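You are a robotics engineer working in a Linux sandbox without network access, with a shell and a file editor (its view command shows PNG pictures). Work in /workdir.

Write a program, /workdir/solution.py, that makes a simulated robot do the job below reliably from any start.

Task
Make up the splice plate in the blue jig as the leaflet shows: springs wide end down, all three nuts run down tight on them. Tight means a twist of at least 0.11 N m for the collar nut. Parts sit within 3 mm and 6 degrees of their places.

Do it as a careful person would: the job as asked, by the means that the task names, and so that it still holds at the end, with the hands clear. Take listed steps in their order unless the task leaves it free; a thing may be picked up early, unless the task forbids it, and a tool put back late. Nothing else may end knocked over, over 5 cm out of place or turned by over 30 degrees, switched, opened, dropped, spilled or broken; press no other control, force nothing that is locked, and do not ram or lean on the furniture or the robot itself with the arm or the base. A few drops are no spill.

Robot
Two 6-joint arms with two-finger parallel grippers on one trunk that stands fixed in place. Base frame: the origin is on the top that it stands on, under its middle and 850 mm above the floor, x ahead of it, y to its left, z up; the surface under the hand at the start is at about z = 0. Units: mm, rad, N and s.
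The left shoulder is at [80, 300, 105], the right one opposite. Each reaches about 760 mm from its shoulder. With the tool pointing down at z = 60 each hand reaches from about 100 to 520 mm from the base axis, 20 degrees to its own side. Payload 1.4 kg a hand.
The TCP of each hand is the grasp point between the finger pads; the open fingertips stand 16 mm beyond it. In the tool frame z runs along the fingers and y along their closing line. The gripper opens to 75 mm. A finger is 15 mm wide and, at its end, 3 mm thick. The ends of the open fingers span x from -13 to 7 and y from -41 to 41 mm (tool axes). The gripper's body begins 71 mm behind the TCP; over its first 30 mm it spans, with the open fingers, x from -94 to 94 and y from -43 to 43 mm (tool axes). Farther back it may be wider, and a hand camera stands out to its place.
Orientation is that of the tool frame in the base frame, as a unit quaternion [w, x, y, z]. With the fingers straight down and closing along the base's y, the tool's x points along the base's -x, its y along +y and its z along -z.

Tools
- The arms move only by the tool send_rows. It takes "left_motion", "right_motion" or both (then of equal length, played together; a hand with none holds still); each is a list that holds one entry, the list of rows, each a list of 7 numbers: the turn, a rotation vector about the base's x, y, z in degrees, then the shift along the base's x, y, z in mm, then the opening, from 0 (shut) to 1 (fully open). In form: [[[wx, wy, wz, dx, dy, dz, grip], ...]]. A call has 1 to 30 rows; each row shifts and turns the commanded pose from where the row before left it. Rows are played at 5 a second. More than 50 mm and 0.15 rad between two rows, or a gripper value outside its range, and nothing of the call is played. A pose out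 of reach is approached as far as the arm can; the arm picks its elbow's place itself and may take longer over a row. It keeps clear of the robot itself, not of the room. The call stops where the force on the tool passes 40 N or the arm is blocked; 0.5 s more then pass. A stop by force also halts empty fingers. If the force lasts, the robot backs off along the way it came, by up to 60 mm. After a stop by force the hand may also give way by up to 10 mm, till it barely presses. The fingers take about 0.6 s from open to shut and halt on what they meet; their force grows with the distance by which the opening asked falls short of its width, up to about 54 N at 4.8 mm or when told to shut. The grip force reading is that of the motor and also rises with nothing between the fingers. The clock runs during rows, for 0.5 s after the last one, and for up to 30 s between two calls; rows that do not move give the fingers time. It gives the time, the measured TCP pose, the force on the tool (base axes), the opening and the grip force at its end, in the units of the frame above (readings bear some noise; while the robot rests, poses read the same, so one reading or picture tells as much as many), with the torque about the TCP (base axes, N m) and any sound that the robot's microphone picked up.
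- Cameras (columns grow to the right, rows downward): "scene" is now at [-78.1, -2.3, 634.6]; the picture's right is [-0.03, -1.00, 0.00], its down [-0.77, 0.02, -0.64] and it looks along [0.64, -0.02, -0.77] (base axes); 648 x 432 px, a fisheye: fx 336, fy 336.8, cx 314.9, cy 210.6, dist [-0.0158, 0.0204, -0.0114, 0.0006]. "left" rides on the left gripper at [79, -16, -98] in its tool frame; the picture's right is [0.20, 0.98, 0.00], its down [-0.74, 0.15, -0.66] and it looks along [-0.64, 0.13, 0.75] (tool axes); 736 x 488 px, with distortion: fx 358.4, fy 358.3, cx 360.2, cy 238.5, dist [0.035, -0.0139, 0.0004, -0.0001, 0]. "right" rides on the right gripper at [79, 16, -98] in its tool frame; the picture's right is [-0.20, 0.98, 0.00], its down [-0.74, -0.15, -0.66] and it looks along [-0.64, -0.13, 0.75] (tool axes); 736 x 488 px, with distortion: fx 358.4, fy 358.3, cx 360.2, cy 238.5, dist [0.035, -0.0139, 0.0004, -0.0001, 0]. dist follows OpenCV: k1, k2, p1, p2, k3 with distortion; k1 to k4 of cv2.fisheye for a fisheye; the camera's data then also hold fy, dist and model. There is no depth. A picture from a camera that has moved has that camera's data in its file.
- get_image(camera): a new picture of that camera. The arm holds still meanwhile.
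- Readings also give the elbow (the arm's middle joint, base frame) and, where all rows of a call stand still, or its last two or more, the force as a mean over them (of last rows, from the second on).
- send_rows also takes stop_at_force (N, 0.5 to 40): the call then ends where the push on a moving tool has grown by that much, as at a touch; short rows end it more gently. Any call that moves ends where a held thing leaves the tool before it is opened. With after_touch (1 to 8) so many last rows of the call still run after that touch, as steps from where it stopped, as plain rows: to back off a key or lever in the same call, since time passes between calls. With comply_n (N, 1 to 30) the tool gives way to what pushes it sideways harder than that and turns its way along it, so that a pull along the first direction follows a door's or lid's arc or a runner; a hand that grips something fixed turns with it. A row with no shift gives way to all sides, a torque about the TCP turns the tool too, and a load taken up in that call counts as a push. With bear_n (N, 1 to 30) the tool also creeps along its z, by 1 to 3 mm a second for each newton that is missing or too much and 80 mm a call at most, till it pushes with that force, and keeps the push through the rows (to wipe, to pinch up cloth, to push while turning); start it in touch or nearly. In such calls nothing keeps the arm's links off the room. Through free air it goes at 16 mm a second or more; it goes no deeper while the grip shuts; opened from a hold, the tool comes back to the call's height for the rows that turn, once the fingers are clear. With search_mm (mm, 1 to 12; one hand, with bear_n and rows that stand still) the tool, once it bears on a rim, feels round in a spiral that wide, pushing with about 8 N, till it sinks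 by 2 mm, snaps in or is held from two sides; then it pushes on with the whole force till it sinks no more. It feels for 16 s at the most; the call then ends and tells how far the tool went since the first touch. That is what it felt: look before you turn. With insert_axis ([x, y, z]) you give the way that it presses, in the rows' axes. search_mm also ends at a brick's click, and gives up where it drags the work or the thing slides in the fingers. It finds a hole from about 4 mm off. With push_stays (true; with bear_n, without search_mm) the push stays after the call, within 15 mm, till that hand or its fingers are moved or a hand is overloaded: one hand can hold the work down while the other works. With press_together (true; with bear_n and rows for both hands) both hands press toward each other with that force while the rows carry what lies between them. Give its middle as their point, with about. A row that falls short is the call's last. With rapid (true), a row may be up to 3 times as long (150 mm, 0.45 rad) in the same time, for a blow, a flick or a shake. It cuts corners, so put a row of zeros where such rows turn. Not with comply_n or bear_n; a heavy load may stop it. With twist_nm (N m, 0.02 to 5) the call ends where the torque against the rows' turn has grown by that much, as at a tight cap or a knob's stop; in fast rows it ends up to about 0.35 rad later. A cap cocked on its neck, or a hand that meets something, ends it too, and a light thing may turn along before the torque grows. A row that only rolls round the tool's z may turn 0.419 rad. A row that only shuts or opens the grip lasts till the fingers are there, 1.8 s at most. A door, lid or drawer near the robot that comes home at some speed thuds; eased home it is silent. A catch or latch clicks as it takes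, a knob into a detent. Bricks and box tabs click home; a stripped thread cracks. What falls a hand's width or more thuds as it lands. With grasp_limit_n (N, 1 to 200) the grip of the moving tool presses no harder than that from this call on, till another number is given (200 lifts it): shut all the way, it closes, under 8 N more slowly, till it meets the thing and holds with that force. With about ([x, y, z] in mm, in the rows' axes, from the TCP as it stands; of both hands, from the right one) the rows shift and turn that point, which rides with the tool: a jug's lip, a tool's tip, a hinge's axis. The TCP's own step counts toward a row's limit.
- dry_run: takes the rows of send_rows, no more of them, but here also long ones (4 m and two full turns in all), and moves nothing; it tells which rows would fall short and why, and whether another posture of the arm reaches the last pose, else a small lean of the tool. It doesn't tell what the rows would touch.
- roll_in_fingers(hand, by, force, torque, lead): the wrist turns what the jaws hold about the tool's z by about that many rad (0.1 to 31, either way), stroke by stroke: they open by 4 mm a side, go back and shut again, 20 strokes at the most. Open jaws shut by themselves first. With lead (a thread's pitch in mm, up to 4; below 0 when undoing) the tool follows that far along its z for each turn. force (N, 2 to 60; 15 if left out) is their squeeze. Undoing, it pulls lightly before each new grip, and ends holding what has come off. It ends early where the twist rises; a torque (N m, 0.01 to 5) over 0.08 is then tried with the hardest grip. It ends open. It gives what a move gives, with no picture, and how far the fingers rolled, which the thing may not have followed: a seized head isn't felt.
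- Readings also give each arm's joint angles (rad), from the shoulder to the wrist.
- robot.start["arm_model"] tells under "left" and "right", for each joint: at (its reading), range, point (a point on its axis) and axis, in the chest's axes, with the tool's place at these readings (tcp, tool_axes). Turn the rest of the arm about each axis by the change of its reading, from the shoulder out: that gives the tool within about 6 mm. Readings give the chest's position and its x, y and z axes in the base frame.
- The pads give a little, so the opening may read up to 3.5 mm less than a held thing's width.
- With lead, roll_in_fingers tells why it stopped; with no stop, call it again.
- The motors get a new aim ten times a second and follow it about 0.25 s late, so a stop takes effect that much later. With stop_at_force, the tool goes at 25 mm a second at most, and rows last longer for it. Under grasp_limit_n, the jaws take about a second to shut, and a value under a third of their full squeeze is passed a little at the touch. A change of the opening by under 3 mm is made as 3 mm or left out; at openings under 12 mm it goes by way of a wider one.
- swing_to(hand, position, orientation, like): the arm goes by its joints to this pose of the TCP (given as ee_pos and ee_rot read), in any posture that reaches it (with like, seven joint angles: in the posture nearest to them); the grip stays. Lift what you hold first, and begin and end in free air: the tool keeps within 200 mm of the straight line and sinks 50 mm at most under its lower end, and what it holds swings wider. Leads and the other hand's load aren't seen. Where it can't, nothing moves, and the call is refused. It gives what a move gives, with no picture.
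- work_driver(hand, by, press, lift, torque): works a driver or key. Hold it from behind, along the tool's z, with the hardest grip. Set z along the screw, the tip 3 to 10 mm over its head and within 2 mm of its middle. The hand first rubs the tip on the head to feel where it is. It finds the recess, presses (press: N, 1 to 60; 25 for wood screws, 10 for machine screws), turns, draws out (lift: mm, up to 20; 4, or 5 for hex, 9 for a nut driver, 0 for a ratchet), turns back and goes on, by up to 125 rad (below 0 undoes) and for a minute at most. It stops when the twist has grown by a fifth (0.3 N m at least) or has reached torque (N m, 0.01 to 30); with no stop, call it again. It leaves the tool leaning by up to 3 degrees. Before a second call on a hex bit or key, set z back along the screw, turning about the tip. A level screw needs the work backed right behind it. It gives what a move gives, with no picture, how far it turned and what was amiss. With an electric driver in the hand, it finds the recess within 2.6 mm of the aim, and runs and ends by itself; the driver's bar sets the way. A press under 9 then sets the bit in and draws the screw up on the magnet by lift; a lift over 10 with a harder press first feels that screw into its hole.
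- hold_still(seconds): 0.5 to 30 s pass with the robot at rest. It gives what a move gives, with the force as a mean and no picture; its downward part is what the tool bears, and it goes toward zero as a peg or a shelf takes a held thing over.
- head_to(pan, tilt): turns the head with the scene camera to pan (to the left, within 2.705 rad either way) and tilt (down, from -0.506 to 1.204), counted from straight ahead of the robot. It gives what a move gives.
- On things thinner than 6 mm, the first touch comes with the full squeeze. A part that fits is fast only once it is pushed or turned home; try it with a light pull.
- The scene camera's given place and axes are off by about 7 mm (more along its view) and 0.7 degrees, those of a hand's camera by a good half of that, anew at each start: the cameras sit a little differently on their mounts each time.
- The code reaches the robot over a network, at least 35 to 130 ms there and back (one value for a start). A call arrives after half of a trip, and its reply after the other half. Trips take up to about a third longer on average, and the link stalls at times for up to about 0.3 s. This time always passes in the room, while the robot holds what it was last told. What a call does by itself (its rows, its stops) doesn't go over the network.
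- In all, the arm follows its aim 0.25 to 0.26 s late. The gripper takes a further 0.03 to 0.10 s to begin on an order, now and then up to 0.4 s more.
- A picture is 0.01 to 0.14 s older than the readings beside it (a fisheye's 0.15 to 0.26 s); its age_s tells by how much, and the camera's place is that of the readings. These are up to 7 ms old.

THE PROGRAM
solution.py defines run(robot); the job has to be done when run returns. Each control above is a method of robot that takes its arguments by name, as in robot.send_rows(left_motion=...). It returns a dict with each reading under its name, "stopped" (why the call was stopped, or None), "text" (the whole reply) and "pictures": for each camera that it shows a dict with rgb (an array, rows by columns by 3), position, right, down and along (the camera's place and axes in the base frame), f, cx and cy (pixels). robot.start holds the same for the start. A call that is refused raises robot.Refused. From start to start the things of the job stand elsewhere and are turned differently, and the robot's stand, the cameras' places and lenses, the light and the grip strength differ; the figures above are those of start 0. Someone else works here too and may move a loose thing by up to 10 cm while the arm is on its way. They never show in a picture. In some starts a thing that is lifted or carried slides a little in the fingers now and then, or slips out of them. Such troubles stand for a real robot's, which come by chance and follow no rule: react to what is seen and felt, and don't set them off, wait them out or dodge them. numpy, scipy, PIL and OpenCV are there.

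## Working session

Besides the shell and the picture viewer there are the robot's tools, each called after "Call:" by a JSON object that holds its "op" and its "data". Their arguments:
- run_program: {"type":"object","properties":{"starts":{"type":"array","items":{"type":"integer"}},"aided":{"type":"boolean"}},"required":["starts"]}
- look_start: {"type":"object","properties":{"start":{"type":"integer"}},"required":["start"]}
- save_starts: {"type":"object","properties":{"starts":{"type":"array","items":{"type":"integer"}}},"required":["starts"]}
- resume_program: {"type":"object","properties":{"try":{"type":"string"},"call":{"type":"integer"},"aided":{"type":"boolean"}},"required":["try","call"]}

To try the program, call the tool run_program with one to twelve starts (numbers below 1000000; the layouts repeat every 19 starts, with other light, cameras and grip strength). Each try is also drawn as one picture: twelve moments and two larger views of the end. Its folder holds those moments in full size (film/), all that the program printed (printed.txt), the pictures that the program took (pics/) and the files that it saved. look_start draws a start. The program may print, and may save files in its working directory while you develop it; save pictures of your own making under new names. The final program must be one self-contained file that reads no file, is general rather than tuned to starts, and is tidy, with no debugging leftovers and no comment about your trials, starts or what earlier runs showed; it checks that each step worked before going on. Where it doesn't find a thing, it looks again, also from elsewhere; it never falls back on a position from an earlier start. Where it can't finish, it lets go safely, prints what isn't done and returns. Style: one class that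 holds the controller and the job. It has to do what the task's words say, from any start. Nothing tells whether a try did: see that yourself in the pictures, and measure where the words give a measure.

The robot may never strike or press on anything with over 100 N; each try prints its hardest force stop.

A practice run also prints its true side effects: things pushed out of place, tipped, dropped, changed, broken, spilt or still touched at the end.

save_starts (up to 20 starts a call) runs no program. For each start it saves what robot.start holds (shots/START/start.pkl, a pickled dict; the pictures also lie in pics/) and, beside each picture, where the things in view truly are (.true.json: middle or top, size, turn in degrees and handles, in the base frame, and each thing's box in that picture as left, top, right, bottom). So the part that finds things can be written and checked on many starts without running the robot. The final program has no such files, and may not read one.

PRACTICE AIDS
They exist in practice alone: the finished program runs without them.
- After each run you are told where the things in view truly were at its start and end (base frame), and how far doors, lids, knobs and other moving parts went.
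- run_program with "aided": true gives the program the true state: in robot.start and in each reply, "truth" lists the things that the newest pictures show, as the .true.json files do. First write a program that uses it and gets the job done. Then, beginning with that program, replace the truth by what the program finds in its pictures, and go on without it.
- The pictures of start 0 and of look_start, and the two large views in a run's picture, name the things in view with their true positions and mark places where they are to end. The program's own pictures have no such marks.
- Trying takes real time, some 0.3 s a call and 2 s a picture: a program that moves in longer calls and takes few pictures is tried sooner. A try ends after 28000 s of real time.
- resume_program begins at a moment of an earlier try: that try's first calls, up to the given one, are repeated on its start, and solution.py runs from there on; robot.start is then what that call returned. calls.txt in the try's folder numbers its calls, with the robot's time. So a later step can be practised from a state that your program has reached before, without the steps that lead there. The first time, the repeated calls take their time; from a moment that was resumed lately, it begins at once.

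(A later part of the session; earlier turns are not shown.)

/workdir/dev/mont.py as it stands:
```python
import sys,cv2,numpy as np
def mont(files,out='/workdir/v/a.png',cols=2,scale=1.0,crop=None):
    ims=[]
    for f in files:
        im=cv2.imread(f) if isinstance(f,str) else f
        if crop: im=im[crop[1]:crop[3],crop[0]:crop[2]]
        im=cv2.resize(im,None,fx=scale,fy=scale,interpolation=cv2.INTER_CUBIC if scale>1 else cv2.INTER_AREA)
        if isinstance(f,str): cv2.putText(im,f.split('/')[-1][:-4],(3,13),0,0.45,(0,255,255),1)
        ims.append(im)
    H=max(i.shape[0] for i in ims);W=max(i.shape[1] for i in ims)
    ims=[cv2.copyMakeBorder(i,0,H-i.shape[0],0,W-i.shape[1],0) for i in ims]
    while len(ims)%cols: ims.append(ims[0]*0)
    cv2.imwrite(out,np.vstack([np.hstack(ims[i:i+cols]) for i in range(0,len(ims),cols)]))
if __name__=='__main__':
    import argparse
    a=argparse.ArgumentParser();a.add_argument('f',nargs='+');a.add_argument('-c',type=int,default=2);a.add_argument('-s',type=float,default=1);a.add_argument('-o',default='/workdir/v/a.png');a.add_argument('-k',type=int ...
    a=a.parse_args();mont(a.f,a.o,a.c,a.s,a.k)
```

View /workdir/v/a.png

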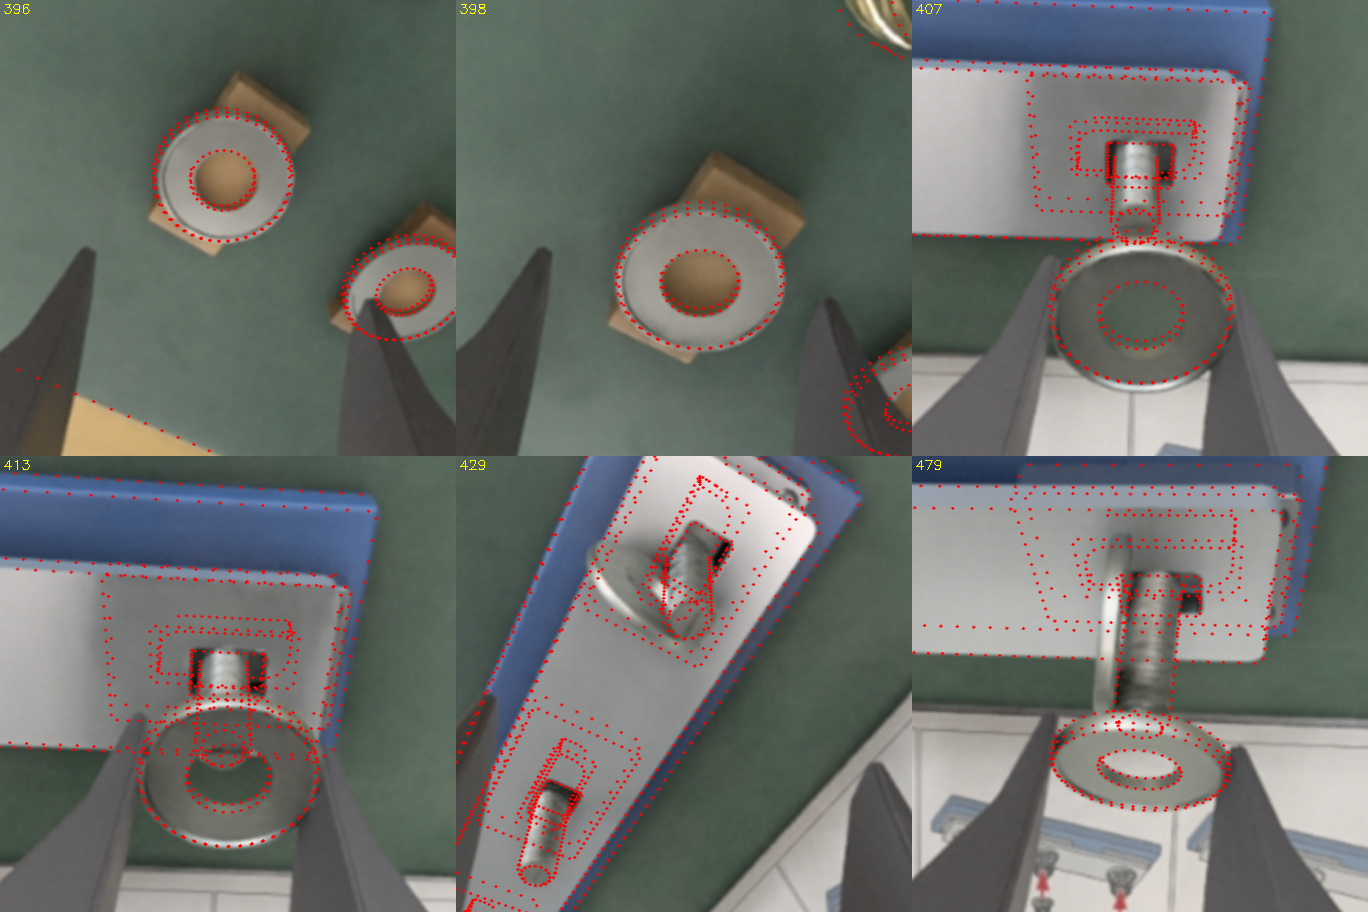

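```bash
cd /workdir; cat src/25_parts.py src/35_recognise.py
```

```text
# The parts. Each has its origin in the middle of its underside and its z axis upward when it is set in.

def bolt_solid(points):
    return np.minimum(box(points, 16, 5.8, 0, 9.5), tube(points, np.minimum(5.8, 56 - points[..., 2]), -9, 0, 52))


def bolt_edges(eye):
    arc = np.radians(np.linspace(180, 90, 5))
    half = np.vstack([np.c_[6 * np.cos(arc) - 11, 6 * np.sin(arc)], (17, 6)])
    edges = [polyline(np.c_[np.vstack([half, -half]), np.full(12, z)], 2, closed=True) for z in (0, 9.5)]
    edges += [polyline([(*corner, 0), (*corner, 9.5)], 2) for corner in (half[-1], -half[-1])]
    brim = circle(5.9, 49.9, 16)
    brim = brim[brim[:, :2] @ unit(eye - EZ * 50)[:2] < 2]
    return np.vstack(edges + [flanks(5.9, 13, 50, eye), brim, circle(4.6, 52, 16)])


def plate_solid(points):
    holes = np.min([box(points, 9.2, 6.55, -9, 15, x) for x in POCKETS], 0)
    return np.maximum(box(points, 125, 24, 0, 6), -holes)


def plate_edges(_eye):
    return np.vstack([rectangle(0, 0, 125.2, 24.35, z, 4) for z in (0, 6)]
                     + [rectangle(x, 0, 9.2, 6.55, z, 2) for x in POCKETS for z in (0, 6)])


def washer_solid(points):
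    return tube(points, np.interp(points[..., 2], [2.1, 3.1], [18, 17]), 8.4, 0, 2.4)


def washer_edges(_eye):
    return np.vstack([circle(18, 0, 44), circle(18, 2.5, 44), circle(17.3, 3.5, 44), circle(8.4, 0, 28),
                      circle(8.4, 2.6, 28)])


def spring_solid(points):
    return tube(points, 16 - 0.18 * points[..., 2], 13.6 - 0.18 * points[..., 2], 0, 22)


def spring_edges(eye):
    """Those borders of the coil's wire that stand out against the background."""
    turns = np.linspace(0, 4.78, 330)
    radius, z = np.interp(turns, [0, 4.78], [14.85, 10.45]), np.interp(turns, [0.72, 4.06], [1.1, 21.2])
    wire = np.c_[radius * np.cos(2 * np.pi * turns), radius * np.sin(2 * np.pi * turns), z]
    rays, along = unit(wire - eye), unit(wire[2::2] - wire[:-2:2])
    aside = unit(np.cross(along, rays[1:-1:2]))
    points, along, aside = np.tile(wire[1:-1:2], (2, 1)), np.tile(along, (2, 1)), np.vstack([aside, -aside])
    nearest = np.minimum((unit(points + 1.8 * aside - eye) @ rays.T).max(1), 1)
    free = np.sqrt(2 - 2 * nearest) * np.linalg.norm(points - eye, axis=1) > 1.6
    return np.c_[points + aside, along][free]


def nut_solid(points):
    z = points[..., 2]
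    flats = np.abs(points[..., :2] @ [[0, 0.866, 0.866], [1, 0.5, -0.5]]).max(-1) - 9
    bore = np.interp(z, [0, 1, 11.7, 13], [6.2, 5, 5, 6.2])
    return np.minimum(tube(points, np.interp(z, [1, 4.2], [13, 9]), bore, 0, 4.2),
                      np.maximum(flats, tube(points, 22 - np.maximum(z, 11.6), bore, 0, 13)))


def nut_edges(_eye):
    rim = circle(1, 0, 12)[:, :2] * np.tile([10.4, 9.0], 6)[:, None]
    edges = [polyline(np.c_[rim, np.tile(z, 6)], 2, closed=True) for z in ((3.6, 4.2), (11.6, 12.75))]
    edges += [polyline([(*corner, 3.6), (*corner, 11.6)], 2.5) for corner in rim[::2]]
    return np.vstack(edges + [circle(13, 0, 36), circle(13, 1.1, 36), circle(5.05, 11.7, 20), circle(5.05, 1.3, 20)])


def attitudes(*families):
    """The ways a part may lie, from (tilt, step between the tilt's directions, turns about its own axis)."""
    return [[turn(EZ, direction) @ turn(EX, tilt) @ turn(EZ, own) for direction in range(0, 360, step) for own in turns]
            for tilt, step, turns in families]


def hold(width, step, level, bite, depth, cost=0.0, leans=range(-45, 46, 5)):
    """A way to grip a part across this width, every step degrees round it and at these leans to its axis.

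    The level of the part lies a bite behind the fingertips, which go at most depth below that level.
    """
    return SimpleNamespace(width=width, step=step, level=level, bite=bite, depth=depth, cost=cost, leans=leans)


# Each kind of part:
# - looks the same after a turn of repeat degrees, and is squeezed with that many N;
# - lies in one of its attitudes (the first is upright), or propped on something;
# - enters its place at the height mouth, twisted to and fro by twist if it sticks, and rests at seat;
# - is set in with the width of its first hold, and with the tool leaning by most_lean at most;
# - is measured there in that many sights, and set right if it lies more than slack (x, y) beside its place;
# - comes to stand when let go at one of the tilts rights_from, and lies on its side at the tilt side.

BOLT = SimpleNamespace(
    name='bolt', count=3, solid=bolt_solid, edges=bolt_edges, height=52, repeat=180, squeeze=50,
    attitudes=attitudes((0, 360, range(0, 180, 12)), (90, 12, [0]), (104, 15, [90])),
    propped=attitudes((72, 20, [0]), (108, 20, [0]), (22, 30, [90])),
    mouth=FRAME_TOP, twist=4, seat=POCKET_FLOOR, most_lean=0, sights=1, slack=(1.7, 1.7), rights_from=[0], side=90,
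    holds=[hold(11.5, 15, 27, 8, 10, 0, range(-100, 101, 5)),
           hold(11.5, 15, 41, 6, 20, 4, [*range(-135, -5, 5), *range(10, 151, 5)])])
PLATE = SimpleNamespace(
    name='plate', count=1, solid=plate_solid, edges=plate_edges, height=6, repeat=180, squeeze=200, attitudes=[],
    mouth=BOLT_TOP, twist=0.7, seat=PLATE_SEAT, most_lean=30, sights=3, slack=(1.8, 1.8), rights_from=[],
    holds=[hold(48, 180, 3, 6, 8), hold(48, 180, 3, 2.7, 2.7, 6)])
WASHER = SimpleNamespace(
    name='washer', count=3, solid=washer_solid, edges=washer_edges, height=3, repeat=15, squeeze=20,
    attitudes=attitudes((0, 360, [0])), propped=attitudes((22, 40, [0])),
    mouth=BOLT_TOP, twist=0, seat=PLATE_SEAT + 6, most_lean=25, sights=2, slack=(4.0, 2.0),
    rights_from=[0], side=None, holds=[hold(36, 15, 1.5, 4, 6), hold(36, 15, 1.5, 1.2, 1.2, 6)])
SPRING = SimpleNamespace(
    name='spring', count=3, solid=spring_solid, edges=spring_edges, height=22, repeat=15, squeeze=15,
    attitudes=attitudes((0, 45, [0]), (102, 20, [0, 180]), (180, 60, [0])), propped=attitudes((30, 30, [0, 120, 240])),
    mouth=BOLT_TOP, twist=0, seat=PLATE_SEAT + 9, most_lean=25, sights=3, slack=(1.6, 1.6),
    rights_from=[0, 15, -15, 30, -30], side=102, holds=[hold(30, 15, 8, 5, 5.5, 0, range(-175, 181, 5))])
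NUT = SimpleNamespace(
    name='nut', count=3, solid=nut_solid, edges=nut_edges, height=13, repeat=60, squeeze=25,
    attitudes=attitudes((0, 360, [0, 15, 30, 45]), (180, 360, [0, 20, 40]), (110, 15, [0])),
    propped=attitudes((37, 30, [0, 30]), (145, 40, [0])),
    mouth=BOLT_TOP, twist=0, seat=BOLT_TOP - 0.5, most_lean=0, sights=1, rights_from=[0, 20, -20, 40, -40], side=110,
    holds=[hold(19, 60, 8.5, 3.5, 3.8), hold(20, 15, 8.5, 3.5, 3.8, 7),
           hold(26, 30, 0.5, 3.5, 7, 0, [*range(-175, -55, 5), *range(60, 181, 5)])])
PLATE_UNDERSIDE = np.array(list(product(range(-120, 121, 4), range(-20, 21, 5), [0])))
PARTS, RINGS = (BOLT, PLATE, WASHER, SPRING, NUT), (WASHER, SPRING)
STEPS = [(kind, place) for kind in PARTS for place in (POCKETS if kind.count > 1 else [0.0])]
NOTHING = SimpleNamespace(kind=None, match=0.0)
TRACE, FAINT, FAIR, SURE = 0.26, 0.33, 0.45, 0.55
THREAD_LEAD, NUT_DOWN, TIGHT = 1.75, SPRING.seat + SPRING.height, 0.18


@lru_cache(None)
def outermost(edges_of):
    """The points on a part's edges as seen from two sides."""
    return np.vstack([edges_of(EX * 999)[:, :3], edges_of(EY * 999)[:, :3]])


@lru_cache(None)
def skin(edges_of):
    """A sparse set of points on a part."""
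    points = outermost(edges_of)
    return points[np.unique(np.round(points / 5), axis=0, return_index=True)[1]]


def points_on(thing):
    return apply(thing.pose, skin(thing.kind.edges))


def without(things, one):
    return [thing for thing in things if thing is not one]


def middle(kind, pose):
    return apply(pose, EZ * kind.height / 2)


def clash(thing, other):
    """Whether two things that were seen cannot both be there."""
    if PLATE in (thing.kind, other.kind):
        return thing.kind is other.kind
    return np.linalg.norm(middle(thing.kind, thing.pose) - middle(other.kind, other.pose)) < 21


def on_jig(thing):
    return jig_solid(np.r_[middle(thing.kind, thing.pose)[:2], BOARD_TOP]) < 0


def entry_height(kind):
    """The height of a part's underside below which its pocket or bolt holds it."""
    return max(kind.mouth - 4, kind.seat + 4.5)


def has_entered(thing, place):
    x, y, z = thing.pose[:3, 3]
    return lean_of(thing.pose) < 6 and np.hypot(x, y - place) < 7 and z < entry_height(thing.kind)


def is_down(thing, place):
    """Whether a part other than a nut lies on its seat."""
    return thing.kind is not NUT and has_entered(thing, place) and thing.pose[2, 3] < thing.kind.seat + 3


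def sits(thing, place, leeway):
    """Whether a part lies on the middle of its seat."""
    offset = thing.pose[:2, 3] - (0, place)
    return is_down(thing, place) and np.linalg.norm(offset / np.add(thing.kind.slack, leeway)) < 1


def promising(thing):
    """Whether a thing that was seen is worth going on with, rather than looking for another."""
    return thing.failures < 3 or thing.match > SURE


def lowest(kind, pose):
    """The height of a part's lowest point."""
    return apply(pose, outermost(kind.edges))[:, 2].min()


def busy_spots(view):
    """Points about the board where the picture has strong edges in all directions, the busiest first."""
    strong = np.clip((np.linalg.norm(view.grain, axis=2) - 0.45) / 0.3, 0, 1) * view.clear
    grain = view.grain * strong[..., None]
    busy = (cv2.GaussianBlur(np.linalg.norm(grain, axis=2), (0, 0), 11)
            - np.linalg.norm(cv2.GaussianBlur(grain, (0, 0), 11), axis=2))
    peaks = np.argwhere((busy > 0.1) & (busy == cv2.dilate(busy, np.ones((31, 31)))))
    spots = [back_project(view, peak[::-1], 20.0) for peak in sorted(peaks, key=lambda peak: -busy[tuple(peak)])]
    eye = view.pose[:3, 3]
    return [spot for spot in spots if np.linalg.norm(spot - eye) < 350 and about_board(spot) < 0
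            and spot[0] < BOARD_X[1] and leaflet_solid(np.linspace(spot, eye, 20)).min() > 0]


def well_seen(view, points):
    """Which of these points a picture shows from near by and with room round them."""
    eye = view.pose[:3, 3]
    framed = np.all([in_sight(view, project(view, points + shift)) for shift in [*shift_grid(25, 25), EZ * 45]], 0)
    unscreened = leaflet_solid(np.linspace(points, eye, 20)).min(0) > 0
    return framed & unscreened & (np.linalg.norm(points - eye, axis=1) < 300)


def hull_mask(view, things):
    """The part of a picture that these things take up."""
    mask = np.zeros_like(view.clear)
    for thing in things:
        cv2.fillConvexPoly(mask, cv2.convexHull(project(view, points_on(thing)).round().astype(np.int32)), 1)
    return mask


def hushed(view, edges, things):
    """A view in which these known edges and things count for nothing."""
    edges, _, normals = trace(view, edges)
    ends = [project(view, edges[:, :3] + along * edges[:, 3:]).round().astype(int).tolist() for along in (-2, 2)]
    explained = cv2.dilate(hull_mask(view, things), np.ones((7, 7), np.uint8)).astype(np.float32)
    sectors = np.round(np.arctan2(normals[:, 1], normals[:, 0]) * 8 / np.pi) % 8
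    for sector in np.unique(sectors):
        band = np.zeros_like(view.clear)
        for index in np.flatnonzero(sectors == sector):
            cv2.line(band, ends[0][index], ends[1][index], 1, 6)
        alike = unit(view.grain) @ [np.cos(sector * np.pi / 4), np.sin(sector * np.pi / 4)]
        explained = np.maximum(explained, band * np.clip((alike - 0.4) / 0.4, 0, 1))
    grain = (view.grain * (1 - explained[..., None])).astype(np.float32)
    return SimpleNamespace(**{**vars(view), 'grain': grain, 'soft_grain': cv2.GaussianBlur(grain, (0, 0), 1.0)})


def resting(view, kind, rotation, spot, height):
    """The pose of a part that lies at this height, with its middle where the camera sees the spot."""
    pose = pose_of((0, 0, 0), rotation)
    pose[2, 3] = height - lowest(kind, pose)
    centre, ray = middle(kind, pose), spot - view.pose[:3, 3]
    return shifted(pose, spot + ray * (centre[2] - spot[2]) / ray[2] - centre)


def refined(view, kind, pose, sigmas, screen=None, axes=np.eye(3)):
    """A part fitted to the picture from a near pose, with how well it matches (1 at best)."""
    centre = pose_of(EZ * kind.height / 2)

    def edges_of(_view, centred):
        return part_edges(view, kind, centred @ inverse(centre), screen)

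    prior, stiffness = pose @ centre, spread(*sigmas, axes=axes)
    pose = fit_pose([view], edges_of, prior, prior, stiffness)
    match = np.mean(support(view, edges_of(view, pose)))
    # A picture tells the distance only by the size, which blur falsifies: lean on the prior for it.
    ray = pose[:3, 3] - view.pose[:3, 3]
    pull = stiffness[:3, :3] @ ray
    pose = shifted(pose, ray * (pull @ (prior - pose)[:3, 3]) / (pull @ ray + 1 / SIZE_DOUBT ** 2))
    return SimpleNamespace(kind=kind, pose=pose @ inverse(centre), match=match, eye=view.pose[:3, 3], failures=0)


def matches(view, kind, poses, shifts, screen=None):
    """Each pose at the one of these shifts that suits the picture best, the best first."""
    found = [(match, shifted(pose, shift)) for pose in poses
             for match, shift in best_shifts(view, part_edges(view, kind, pose, screen), shifts, view.soft_grain)]
    return [pose for _, pose in sorted(found, key=lambda item: -item[0])]


def best_of(things):
    return max(things, key=lambda thing: thing.match, default=NOTHING)


def merged(sights):
    """The best of several sights of a part, moved to where they agree; each tells little along its line of sight."""
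    best = best_of(sights)
    good = [sight for sight in sights if sight.match > max(FAINT, best.match - 0.2)]
    if good:
        rays = [unit((sight.pose[:3, 3] - sight.eye)[:2]) for sight in good]
        weights = [np.eye(2) - 0.92 * np.outer(ray, ray) for ray in rays]
        best.pose[:2, 3] = np.linalg.solve(sum(weights), sum(w @ sight.pose[:2, 3] for w, sight in zip(weights, good)))
    return best


def best_fit(view, kind, poses, shifts, sigmas, screen=None, axes=np.eye(3)):
    """The best fit of a part near one of these poses, shifted by one of these shifts."""
    return best_of(refined(view, kind, pose, sigmas, screen, axes)
                   for pose in matches(view, kind, poses, shifts, screen)[:3])


def shown_share(view, thing, screen):
    """How much of a thing's outline is in the picture, and hidden neither by the hand nor by a screen."""
    shown = trace(view, part_edges(view, thing.kind, thing.pose, screen))[0]
    return len(shown) / len(part_edges(view, thing.kind, thing.pose))


def is_bare_board(view, thing):
    """Whether the picture shows mostly the green board where a thing should be."""
    return cv2.mean(greenness(view), hull_mask(view, [thing]))[0] > 0.62


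def can_rest(kind, pose, height, ground):
    """Whether the ground has this height under a part, and leaves room for it."""
    foot = np.r_[middle(kind, pose)[:2], height - 1]
    return ((ground(foot + shift_grid(6, 6)) < 0).any() and (ground(foot + shift_grid(9, 9) + EZ * 3) > 0).any()
            and ground(apply(pose, skin(kind.edges))).min() > -6.5)


def fits_on(view, kind, roughs, heights, ground, weight):
    """A part fitted from rough poses, set on each of the heights where it can rest; its match is weighted."""
    for rough, height in product(roughs, heights):
        pose = resting(view, kind, rough[:3, :3], middle(kind, rough), height)
        if can_rest(kind, pose, height, ground):
            tilt = 0.5 if lean_of(pose) % 180 == 0 else 8 if weight == PROPPED else 3
            thing = refined(view, kind, pose, (3, 3, tilt / 4 + 0.7, tilt, tilt, 15))
            thing.pose = resting(view, kind, thing.pose[:3, :3], middle(kind, thing.pose), height)
            thing.match, thing.weight, thing.rough, thing.height = thing.match * weight, weight, rough, height
            points = points_on(thing)
            propped = ground(points[points[:, 2] > height + 6]).min(initial=99) < 5.5
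            if ground(points).min() > -6.5 and (propped or weight != PROPPED):
                yield thing


def polished(view, thing, ground):
    """A fitted part after a finer search round it."""
    kind, owns = thing.kind, (0, 90, 180, 270) if thing.kind is SPRING else (0, 30) if thing.kind is NUT else [0]
    poses = [resting(view, kind, turn(EZ, yaw) @ thing.rough[:3, :3] @ turn(EZ, own), middle(kind, thing.pose),
                     thing.height) for yaw, own in product((-30, -15, -6, 0, 6, 15, 30), owns)]
    roughs = matches(view, kind, poses, shift_grid(6, 0.8))[:3]
    return best_of([thing, *fits_on(view, kind, roughs, [thing.height], ground, thing.weight)])


def recognise(view, spot, kinds, ground, reach=20):
    """The part of one of these kinds that lies at a spot in the picture, in whatever way."""
    around = spot * [1, 1, 0] + shift_grid(36, 9)
    uneven = any(np.ptp(np.sign(ground(around + EZ * (height + 2)))) for height in GROUND_HEIGHTS)
    families = ([(kind, kind.attitudes[0], 1.0) for kind in kinds]
                + [(kind, family, FALLEN) for kind in kinds for family in kind.attitudes[1:]]
                + [(kind, family, PROPPED) for kind in kinds for family in kind.propped if uneven])
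    found = []
    for kind, rotations, weight in families:
        if weight == 1 or best_of(found).match < 0.72:
            poses = [resting(view, kind, rotation, spot, BOARD_TOP) for rotation in rotations]
            roughs = matches(view, kind, poses, shift_grid(reach + kind.height / 2.5, 1.5))[:2]
            found.append(best_of(fits_on(view, kind, roughs, GROUND_HEIGHTS, ground, weight)))
    least = max(0.2, best_of(found).match - 0.2)
    found = sorted((thing for thing in found if thing.match > least), key=lambda thing: -thing.match)[:5]
    found = [polished(view, thing, ground) for thing in found if not is_bare_board(view, thing)]
    # Of fits that match about as well, the one that accounts for more of the picture's edges is right.
    strong = np.clip((np.linalg.norm(view.grain, axis=2) - 0.45) / 0.3, 0, 1) * view.clear
    covered = [strong[hull_mask(view, [thing]) > 0].sum() + 1 for thing in found]
    merits = [thing.match + 0.3 * cover / max(covered) for thing, cover in zip(found, covered)]
    return found[np.argmax(merits)] if found else NOTHING


def find_plate(view):
    """The plate where it lies level in a picture."""
    found = []
    for height in (BATTEN_TOP, STRIP_TOP, BOARD_TOP, FRAME_TOP):
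        match, pose = plate_in(view, height)
        if match > 0.35:
            poses = [nudged(pose, np.r_[0, 0, 0, 0, 0, yaw]) for yaw in (-3, 0, 3)]
            plate = best_fit(view, PLATE, poses, shift_grid(13, 1), (3, 3, 1, 0.7, 0.7, 15))
            if plate.kind and abs(fixtures_solid(apply(plate.pose, PLATE_UNDERSIDE)).min()) < 3:
                found.append(plate)
    return best_of(found)
```

```bash
cd /workdir; sed -n 1,135p src/20_shapes.py; grep -n "washer" runs/018_start125/dev.txt | head -8 | cut -c1-150
```

```text
# --------------------------------------------------------------------------------------- shapes
# An edge list has a row for each point on an edge: its place and the edge's direction there.
# A solid is a function that tells how far points lie outside a body (below zero inside it).

def polyline(corners, spacing, closed=False):
    corners = np.array(corners, float)
    rows = []
    for start, end in zip(corners, np.roll(corners, -1, 0) if closed else corners[1:]):
        count = max(1, round(np.linalg.norm(end - start) / spacing))
        along = (np.arange(count)[:, None] + 0.5) / count
        rows.append(np.c_[start + along * (end - start), np.tile(unit(end - start), (count, 1))])
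    return np.vstack(rows)


def rectangle(x, y, half_x, half_y, z, spacing):
    """A level rectangle, anticlockwise seen from above."""
    return polyline([(x + i * half_x, y + j * half_y, z) for i, j in ((-1, -1), (1, -1), (1, 1), (-1, 1))],
                    spacing, closed=True)


def circle(radius, z, count):
    angle = np.arange(count) * 2 * np.pi / count
    cos, sin, zero = np.cos(angle), np.sin(angle), np.zeros(count)
    return np.c_[radius * cos, radius * sin, zero + z, -sin, cos, zero]


def flanks(radius, bottom, top, eye, spacing=2.0):
    """The two lines that bound an upright cylinder as seen from the eye."""
    angles = np.arctan2(eye[1], eye[0]) + np.array([-1, 1]) * np.arccos(min(1, radius / (np.hypot(*eye[:2]) + 1e-6)))
    return np.vstack([polyline([(radius * np.cos(angle), radius * np.sin(angle), z) for z in (bottom, top)], spacing)
                      for angle in angles])


def placed(pose, edges):
    return np.c_[apply(pose, edges[:, :3]), edges[:, 3:] @ pose[:3, :3].T]


def box(points, half_x, half_y, bottom, top, x=0.0, y=0.0):
    return np.maximum(np.maximum(np.abs(points[..., 0] - x) - half_x, np.abs(points[..., 1] - y) - half_y),
                      np.maximum(bottom - points[..., 2], points[..., 2] - top))


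def tube(points, outer, inner, bottom, top):
    radius = np.hypot(points[..., 0], points[..., 1])
    return np.maximum(np.maximum(radius - outer, inner - radius),
                      np.maximum(bottom - points[..., 2], points[..., 2] - top))


def unhidden(edges, eye, solid, depth):
    """The edges whose line of sight to the eye does not pass through a solid within depth."""
    path = edges[:, None, :3] + np.geomspace(0.8, depth, 22)[:, None] * unit(eye - edges[:, :3])[:, None]
    return edges[solid(path).min(1) > -0.25]


# The fixtures.

BOARD_TOP, JIG_TOP, FRAME_TOP, POCKET_FLOOR, PITCH = 12.0, 27.8, 36.0, 26.0, 100.0
BOLT_TOP, PLATE_SEAT = POCKET_FLOOR + 52, 37.0
BOARD_X, BOARD_Y = (-100.0, 290.0), 425.0
POCKETS = (PITCH, 0.0, -PITCH)
STRIP_TOP, BLOCK_TOP, BATTEN_TOP = 18.0, 21.0, 24.0
GROUND_HEIGHTS = (0.0, BOARD_TOP, STRIP_TOP, BLOCK_TOP, POCKET_FLOOR + 1, BATTEN_TOP + 6, FRAME_TOP, PLATE_SEAT + 6)
# The wooden blocks, battens and strips that are fixed to the board: x, y, half sizes and top.
RESTS = ([(0, y, 24, 10, BLOCK_TOP) for y in (-255, -320, -385)] + [(0, y, 34, 6, BATTEN_TOP) for y in (233, 353)]
         + [(x, 320, 3, 90, STRIP_TOP) for x in (90.5, 109.5)])
# The rounded edges of the steel frames and of the jig's base show this far from their tops and bottoms.
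BEVEL, ROUNDING = 1.1, 2.7
LEAFLET_FOOT, LEAFLET_BACK, LEAFLET_SIDE, LEAFLET_TOP, LEAFLET_SLOPE = 96.0, 290.0, 210.0, 277.0, 0.506


def leaflet_solid(points):
    """The leaflet: a tent that is open at its sides, a little way into which things may reach."""
    x, y, z = np.moveaxis(points, -1, 0)
    front = (LEAFLET_FOOT + LEAFLET_SLOPE * (z - BOARD_TOP) - x) / np.hypot(1, LEAFLET_SLOPE)
    hollow = np.min([np.abs(y) - LEAFLET_SIDE + 30, -front - 6, LEAFLET_BACK - 65 - x], 0)
    return np.max([np.abs(y) - LEAFLET_SIDE, z - LEAFLET_TOP, x - LEAFLET_BACK, front, hollow], 0)


def jig_solid(points):
    frames = [np.maximum(box(points, 20, 30, 0, FRAME_TOP, y=y), -box(points, 7, 18, POCKET_FLOOR, 99, y=y))
              for y in POCKETS]
    return np.min([box(points, 35.4, 135, 0, POCKET_FLOOR + 1), *frames], 0)


def board_solid(points):
    return np.minimum(points[..., 2], box(points, np.ptp(BOARD_X) / 2, BOARD_Y, -99, BOARD_TOP, np.mean(BOARD_X)))


def about_board(points):
    """The space over and round the board in which loose parts are looked for."""
    return box(points, np.ptp(BOARD_X) / 2 + 50, BOARD_Y + 90, -999, 999, np.mean(BOARD_X) - 28)


def clutter_solid(points):
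    """The rest of the bench, where tools and spare parts lie; beside the leaflet it begins farther out."""
    free = np.minimum(about_board(points), box(points, 108, 615, -999, 999, 203))
    return np.maximum(-free, points[..., 2] - 105)


def rests_solid(points):
    return np.min([box(points, half_x, half_y, 0, top, x, y) for x, y, half_x, half_y, top in RESTS], 0)


def fixtures_solid(points):
    return np.min([board_solid(points), rests_solid(points), jig_solid(points)], 0)


def board_edges():
    edges = rectangle(np.mean(BOARD_X), 0, np.ptp(BOARD_X) / 2 - 0.4, BOARD_Y - 0.4, BOARD_TOP - 0.3, 7)
    return edges[(edges[:, 0] < BOARD_X[1] - 1) | (np.abs(edges[:, 1]) > LEAFLET_SIDE + 40)]


def facing(edges, eye):
    """Which edges of an anticlockwise outline have the eye on their outer side."""
    return (np.cross(edges[:, 3:], EZ) * (eye - edges[:, :3])).sum(1) > 0


def blue_edges(eye):
    """The borders of the jig's blue as seen from the eye, with the blue to their left."""
    rim = rectangle(0, 0, 36, 135, JIG_TOP - ROUNDING, 5)
    rim[facing(rim, eye), 2] = BOARD_TOP + ROUNDING
    frames = np.vstack([rectangle(0, y, 20.1, 30, FRAME_TOP - BEVEL, 3) for y in POCKETS])
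    frames[:, 3:] *= -1
    return np.vstack([rim, frames])


def jig_edges(eye):
    shoulder = rectangle(0, 0, 35.4, 135, JIG_TOP - BEVEL, 5)
    inner = [rectangle(0, y, *size) for y in POCKETS
             for size in ((7.95, 18.9, FRAME_TOP - BEVEL, 3), (20.1, 30, JIG_TOP - BEVEL, 6))]
    return np.vstack([blue_edges(eye), shoulder[facing(shoulder, eye)], *inner])


def fixture_edges():
    """All that the board, the jig and the leaflet's open sides show by themselves."""
3:  22 t41 search {} ['bolt', 'plate', 'washer', 'spring', 'nut']
11:  36 t84  note 0.78 washer [   0.1 -319.5   22.5] lean 0.0 yaw 0 | true [   0. -320.   23.] tilt 0 yaw -90.0
12:  36 t84  note 0.73 washer [  -0.3 -384.9   22.5] lean 0.1 yaw -15 | true [   0. -385.   23.] tilt 0 yaw -90.0
14:  36 t84  note 0.66 washer [  -0.1 -254.4   22.8] lean 0.9 yaw 6 | true [   0. -255.   23.] tilt 0 yaw -90.0
174:CHECKPOINT washer100 393
175: 393 t510 ATTEMPT washer 100.0 cpu 96
176: 393 t510  plan washer 100.0 ('left', 'lean', 0, 'lvl', 1.5, 'bite', 4, 'open', 55, 'give', 0.0, 'direct')
177: 396 t518  locate 0.72 washer [  -0.4 -256.1   19.5] lean 0.1 yaw 0 | true [   0. -255.   23.] tilt 0 yaw -90.0
```

```bash
cd /workdir; cat dev/lib.py; cat dev/ck.py; grep -n "SIZE_DOUBT\|FALLEN\|GROUND_HEIGHTS" src/*.py | head; ls dev/*.py | tr '\n' ' '
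```

```text
import glob,pickle,json,sys,os
sys.path.insert(0,'/workdir/dev')
from mont import mont
_src=''.join(open(_f).read() for _f in sorted(glob.glob('/workdir/src/*.py'))); open('/tmp/_src.py','w').write(_src); exec(compile(_src,'/tmp/_src.py','exec'))
def qm(q): return Rotation.from_quat([q[1],q[2],q[3],q[0]]).as_matrix()
def loadpic(f):
    d=json.load(open(f+'.json')); d['rgb']=cv2.imread(f+'.png')[...,::-1]; return d
def frames(run):
    L=pickle.load(open(run+'/log.pkl','rb')); fs=sorted(glob.glob(run+'/pics/*.png'),key=lambda f:int(os.path.basename(f).split('_')[0])); fs=[f[:-4] for f in fs if '/000_' not in f]
    j=0;out=[];last=None
    for n,t,k,e,dt in L:
        if n=='get_image': out.append((fs[j],k['camera'],last,t)); j+=1
        elif 'left_ee_pos' in e: last=e
    return out
def overlay(view,edges,k=3,box=None,color=(0,0,255),pad=15,size=None):
    im=np.clip(np.exp(view.log)-25,0,255); im=(255*(im/255)**.75).astype(np.uint8)[...,::-1]
    uv=project(view,edges[:,:3]) if len(edges) else np.zeros((0,2))
    if box is None:
        c=(uv.min(0)+uv.max(0))/2; r=(uv.max(0)-uv.min(0)).max()/2+pad; box=[*(c-r),*(c+r)]
    if size: k=size/(box[2]-box[0])
    M=np.array([[k,0,-box[0]*k],[0,k,-box[1]*k]],float)
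    o=cv2.warpAffine(np.ascontiguousarray(im),M,(int(round((box[2]-box[0])*k)),int(round((box[3]-box[1])*k))),flags=cv2.INTER_CUBIC)
    for p in uv:
        if abs(p).max()<2000: cv2.circle(o,tuple(((p-box[:2])*k*16).astype(int)),14,color,-1,cv2.LINE_AA,4)
    return o
np.set_printoptions(linewidth=200,suppress=True,precision=2)
KINDS={'bare bolt':BOLT,'splice plate':PLATE,'dished washer':WASHER,'cone spring':SPRING,'collar nut':NUT}
BYNAME={k.name:k for k in KINDS.values()}
def recs(run):
    V=pickle.load(open(run+'/views.pkl','rb')); fs=sorted([f[:-4] for f in glob.glob(run+'/pics/*.png') if '/000_' not in f],key=lambda f:int(os.path.basename(f).split('_')[0]))
    L=[i for n,i,k,e,dt in pickle.load(open(run+'/log.pkl','rb')) if n=='get_image']; m=dict(zip(L,fs[len(fs)-len(L):]))
    for v in V: v['file']=m[v['n']]
    return V
def loadview(r):
    v=make_view(loadpic(r['file']),r['mount']); SpliceJob.mask_gripper(v,r['opening']); v.pose=r['pose']; v.tool=r['tool']; v.opening=r['opening']; v.rec=r; v.anchored=r['anchored']; return v
JIGS={0:(280,100),1:(280,100),2:(280,0),3:(280,100),4:(230,50),5:(280,500),6:(230,150),7:(280,50),8:(230,100),9:(280,150),10:(280,100),11:(280,150),12:(230,100),13:(230,0),14:(230,200),15:(230,50),16:(280,150),17:(280,100),18:(280,200)}
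def jig_of(run): return np.array([*JIGS[int(run.rstrip('/').split('start')[-1])%19],0.])
from lib import *
class Un(pickle.Unpickler):
    def persistent_load(s,n): return BYNAME[n]
def load(run,tag):
    job=SpliceJob.__new__(SpliceJob); job.__dict__.update(Un(open(f'/workdir/runs/{run}/ck_{tag}.pkl','rb')).load()); return job
src/20_shapes.py:62:GROUND_HEIGHTS = (0.0, BOARD_TOP, STRIP_TOP, BLOCK_TOP, POCKET_FLOOR + 1, BATTEN_TOP + 6, FRAME_TOP, PLATE_SEAT + 6)
src/30_vision.py:3:EDGE_WEIGHT, SIZE_DOUBT = 0.5, 0.013
src/30_vision.py:5:FALLEN, PROPPED = 0.95, 0.92
src/35_recognise.py:67:    pose = shifted(pose, ray * (pull @ (prior - pose)[:3, 3]) / (pull @ ray + 1 / SIZE_DOUBT ** 2))
src/35_recognise.py:144:    uneven = any(np.ptp(np.sign(ground(around + EZ * (height + 2)))) for height in GROUND_HEIGHTS)
src/35_recognise.py:146:                + [(kind, family, FALLEN) for kind in kinds for family in kind.attitudes[1:]]
src/35_recognise.py:153:            found.append(best_of(fits_on(view, kind, roughs, GROUND_HEIGHTS, ground, weight)))
dev/ba.py dev/base0.py dev/bias.py dev/bias2.py dev/busy.py dev/calib0.py dev/calib1.py dev/calib2.py dev/calib3.py dev/calib4.py dev/ck.py dev/closing.py dev/cmd.py dev/dbg.py dev/det.py dev/det2.py dev/det3.py dev/det4.py dev/devjob.py dev/drift.py dev/e1.py dev/e2.py dev/e3.py dev/e4.py dev/e5.py dev/e6.py dev/e7.py dev/e8.py dev/e9.py dev/ed.py dev/fake.py dev/fing.py dev/fing2.py dev/fing3.py dev/grain1.py dev/grain2.py dev/hist.py dev/lib.py dev/loadstat.py dev/mc.py dev/mc2.py dev/mont.py dev/mounts.py dev/mounts2.py dev/mv.py dev/names.py dev/nearleaf.py dev/nutstat.py dev/plantest.py dev/plot.py dev/raw.py dev/rec.py dev/reg2.py dev/regview.py dev/rel2.py dev/rel3.py dev/rel4.py dev/rel5.py dev/relstat.py dev/scan2.py dev/seatstat.py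 dev/seatview.py dev/show.py dev/slides.py dev/spr2.py dev/spring.py dev/sub.py dev/surv.py dev/t.py dev/t109.py dev/t109b.py dev/t111.py dev/t94.py dev/table.py dev/tr.py dev/tune.py dev/vis0.py dev/wdepth.py dev/wrig.py dev/wtune.py dev/zoom.py 
```

```bash
cd /workdir/dev; cat > locstat.py <<'EOF'
import re,glob,sys,numpy as np,collections
np.set_printoptions(linewidth=200,suppress=True,precision=1)
S=collections.defaultdict(list)
for run in sys.argv[2:]:
  for f in sorted(glob.glob(f'/workdir/runs/{run}_*/dev.txt')):
    for l in open(f):
        m=re.match(r'\s*(\d+) t\d+\s+(%s) ([-\d.]+) (?:d \[.*?\] )?(\w+) \[(.*?)\] lean ([\d.]+) yaw \S+ \| true \[(.*?)\] tilt (\d+)'%sys.argv[1],l)
        if m:
            e=np.array(m[5].split(),float); t=np.array(m[7].split(),float)
            S[m[4]].append((f.split('/')[-2],int(m[1]),float(m[3]),e-t,t,float(m[6]),int(m[8])))
for k,v in S.items():
    d=np.array([x[3] for x in v]); print(k,len(v),'mean',np.median(d,0),'mad',np.median(abs(d-np.median(d,0)),0)*1.48)
    for x in v:
        if abs(x[3][2]-np.median(d[:,2]))>2.6 and np.linalg.norm(x[3])<30 and x[6]<8 and not(x[0]=='018_start125' and x[1]>500): print('   ',*x)
EOF
python locstat.py locate 016 017 018
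```

```text
bolt 444 mean [ 0.4 -0.2  0.1] mad [0.7 0.9 0.3]
    016_start77 326 1.0 [-2.8 -0.7  5.2] [   0. -100.   52.] 0.4 0
    016_start77 328 1.0 [-2.6 -0.3  5.2] [   0. -100.   52.] 0.2 0
    016_start77 330 1.0 [-2.1 -0.3  4.7] [   0. -100.   52.] 0.4 0
plate 114 mean [ 0.3 -0.2  0. ] mad [0.9 1.1 0.6]
washer 253 mean [ 0.2  0.2 -0.4] mad [1.5 0.4 0.4]
    018_start125 396 0.72 [-0.4 -1.1 -3.5] [   0. -255.   23.] 0.1 0
    018_start125 398 0.72 [-0.  -1.2 -3.4] [   0. -255.   23.] 0.1 0
spring 266 mean [-0.1  0.1 -0.2] mad [1.  0.7 0.6]
    016_start77 729 1.0 [-0.3  2.1  2.8] [ -65. -302.   23.] 0.3 0
    016_start78 659 1.0 [0.5 0.6 2.9] [ -66. -388.   23.] 0.6 0
    016_start90 692 0.8 [-0.9  2.9  5.4] [ 161. -215.   23.] 27.3 0
    016_start94 603 1.0 [-1.4 -0.1  3.1] [ -67. -304.   23.] 0.4 0
    017_start111 649 1.0 [ 0.2 -0.4  3. ] [ -64. -213.   23.] 0.4 0
    017_start96 686 1.0 [0.5 2.1 5. ] [ -66. -276.   23.] 0.2 0
    017_start96 688 1.0 [ 0.6 -1.3  4.1] [ -66. -276.   23.] 0.6 0
    017_start96 690 1.0 [ 0.7 -0.7  3.3] [ -66. -276.   23.] 0.2 0
nut 475 mean [ 0.1  0.  -0.3] mad [0.7 0.6 0.7]
    017_start97 916 0.57 [ -4.4   2.8 -11.5] [-63. -28.  30.] 0.0 5
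    017_start97 921 0.57 [ -5.   -4.3 -10.8] [-63. -28.  30.] 2.9 5
    017_start97 923 0.57 [-4.2 -3.5 -7.5] [-63. -28.  30.] 109.2 5
    017_start97 939 0.57 [ -2.8  -6.3 -11.5] [-64. -28.  30.] 0.1 5
    017_start97 941 0.57 [  0.5  -5.8 -11.5] [-64. -28.  30.] 0.0 5
    017_start97 943 0.57 [  0.5  -7.3 -11.3] [-64. -28.  30.] 0.1 5
```

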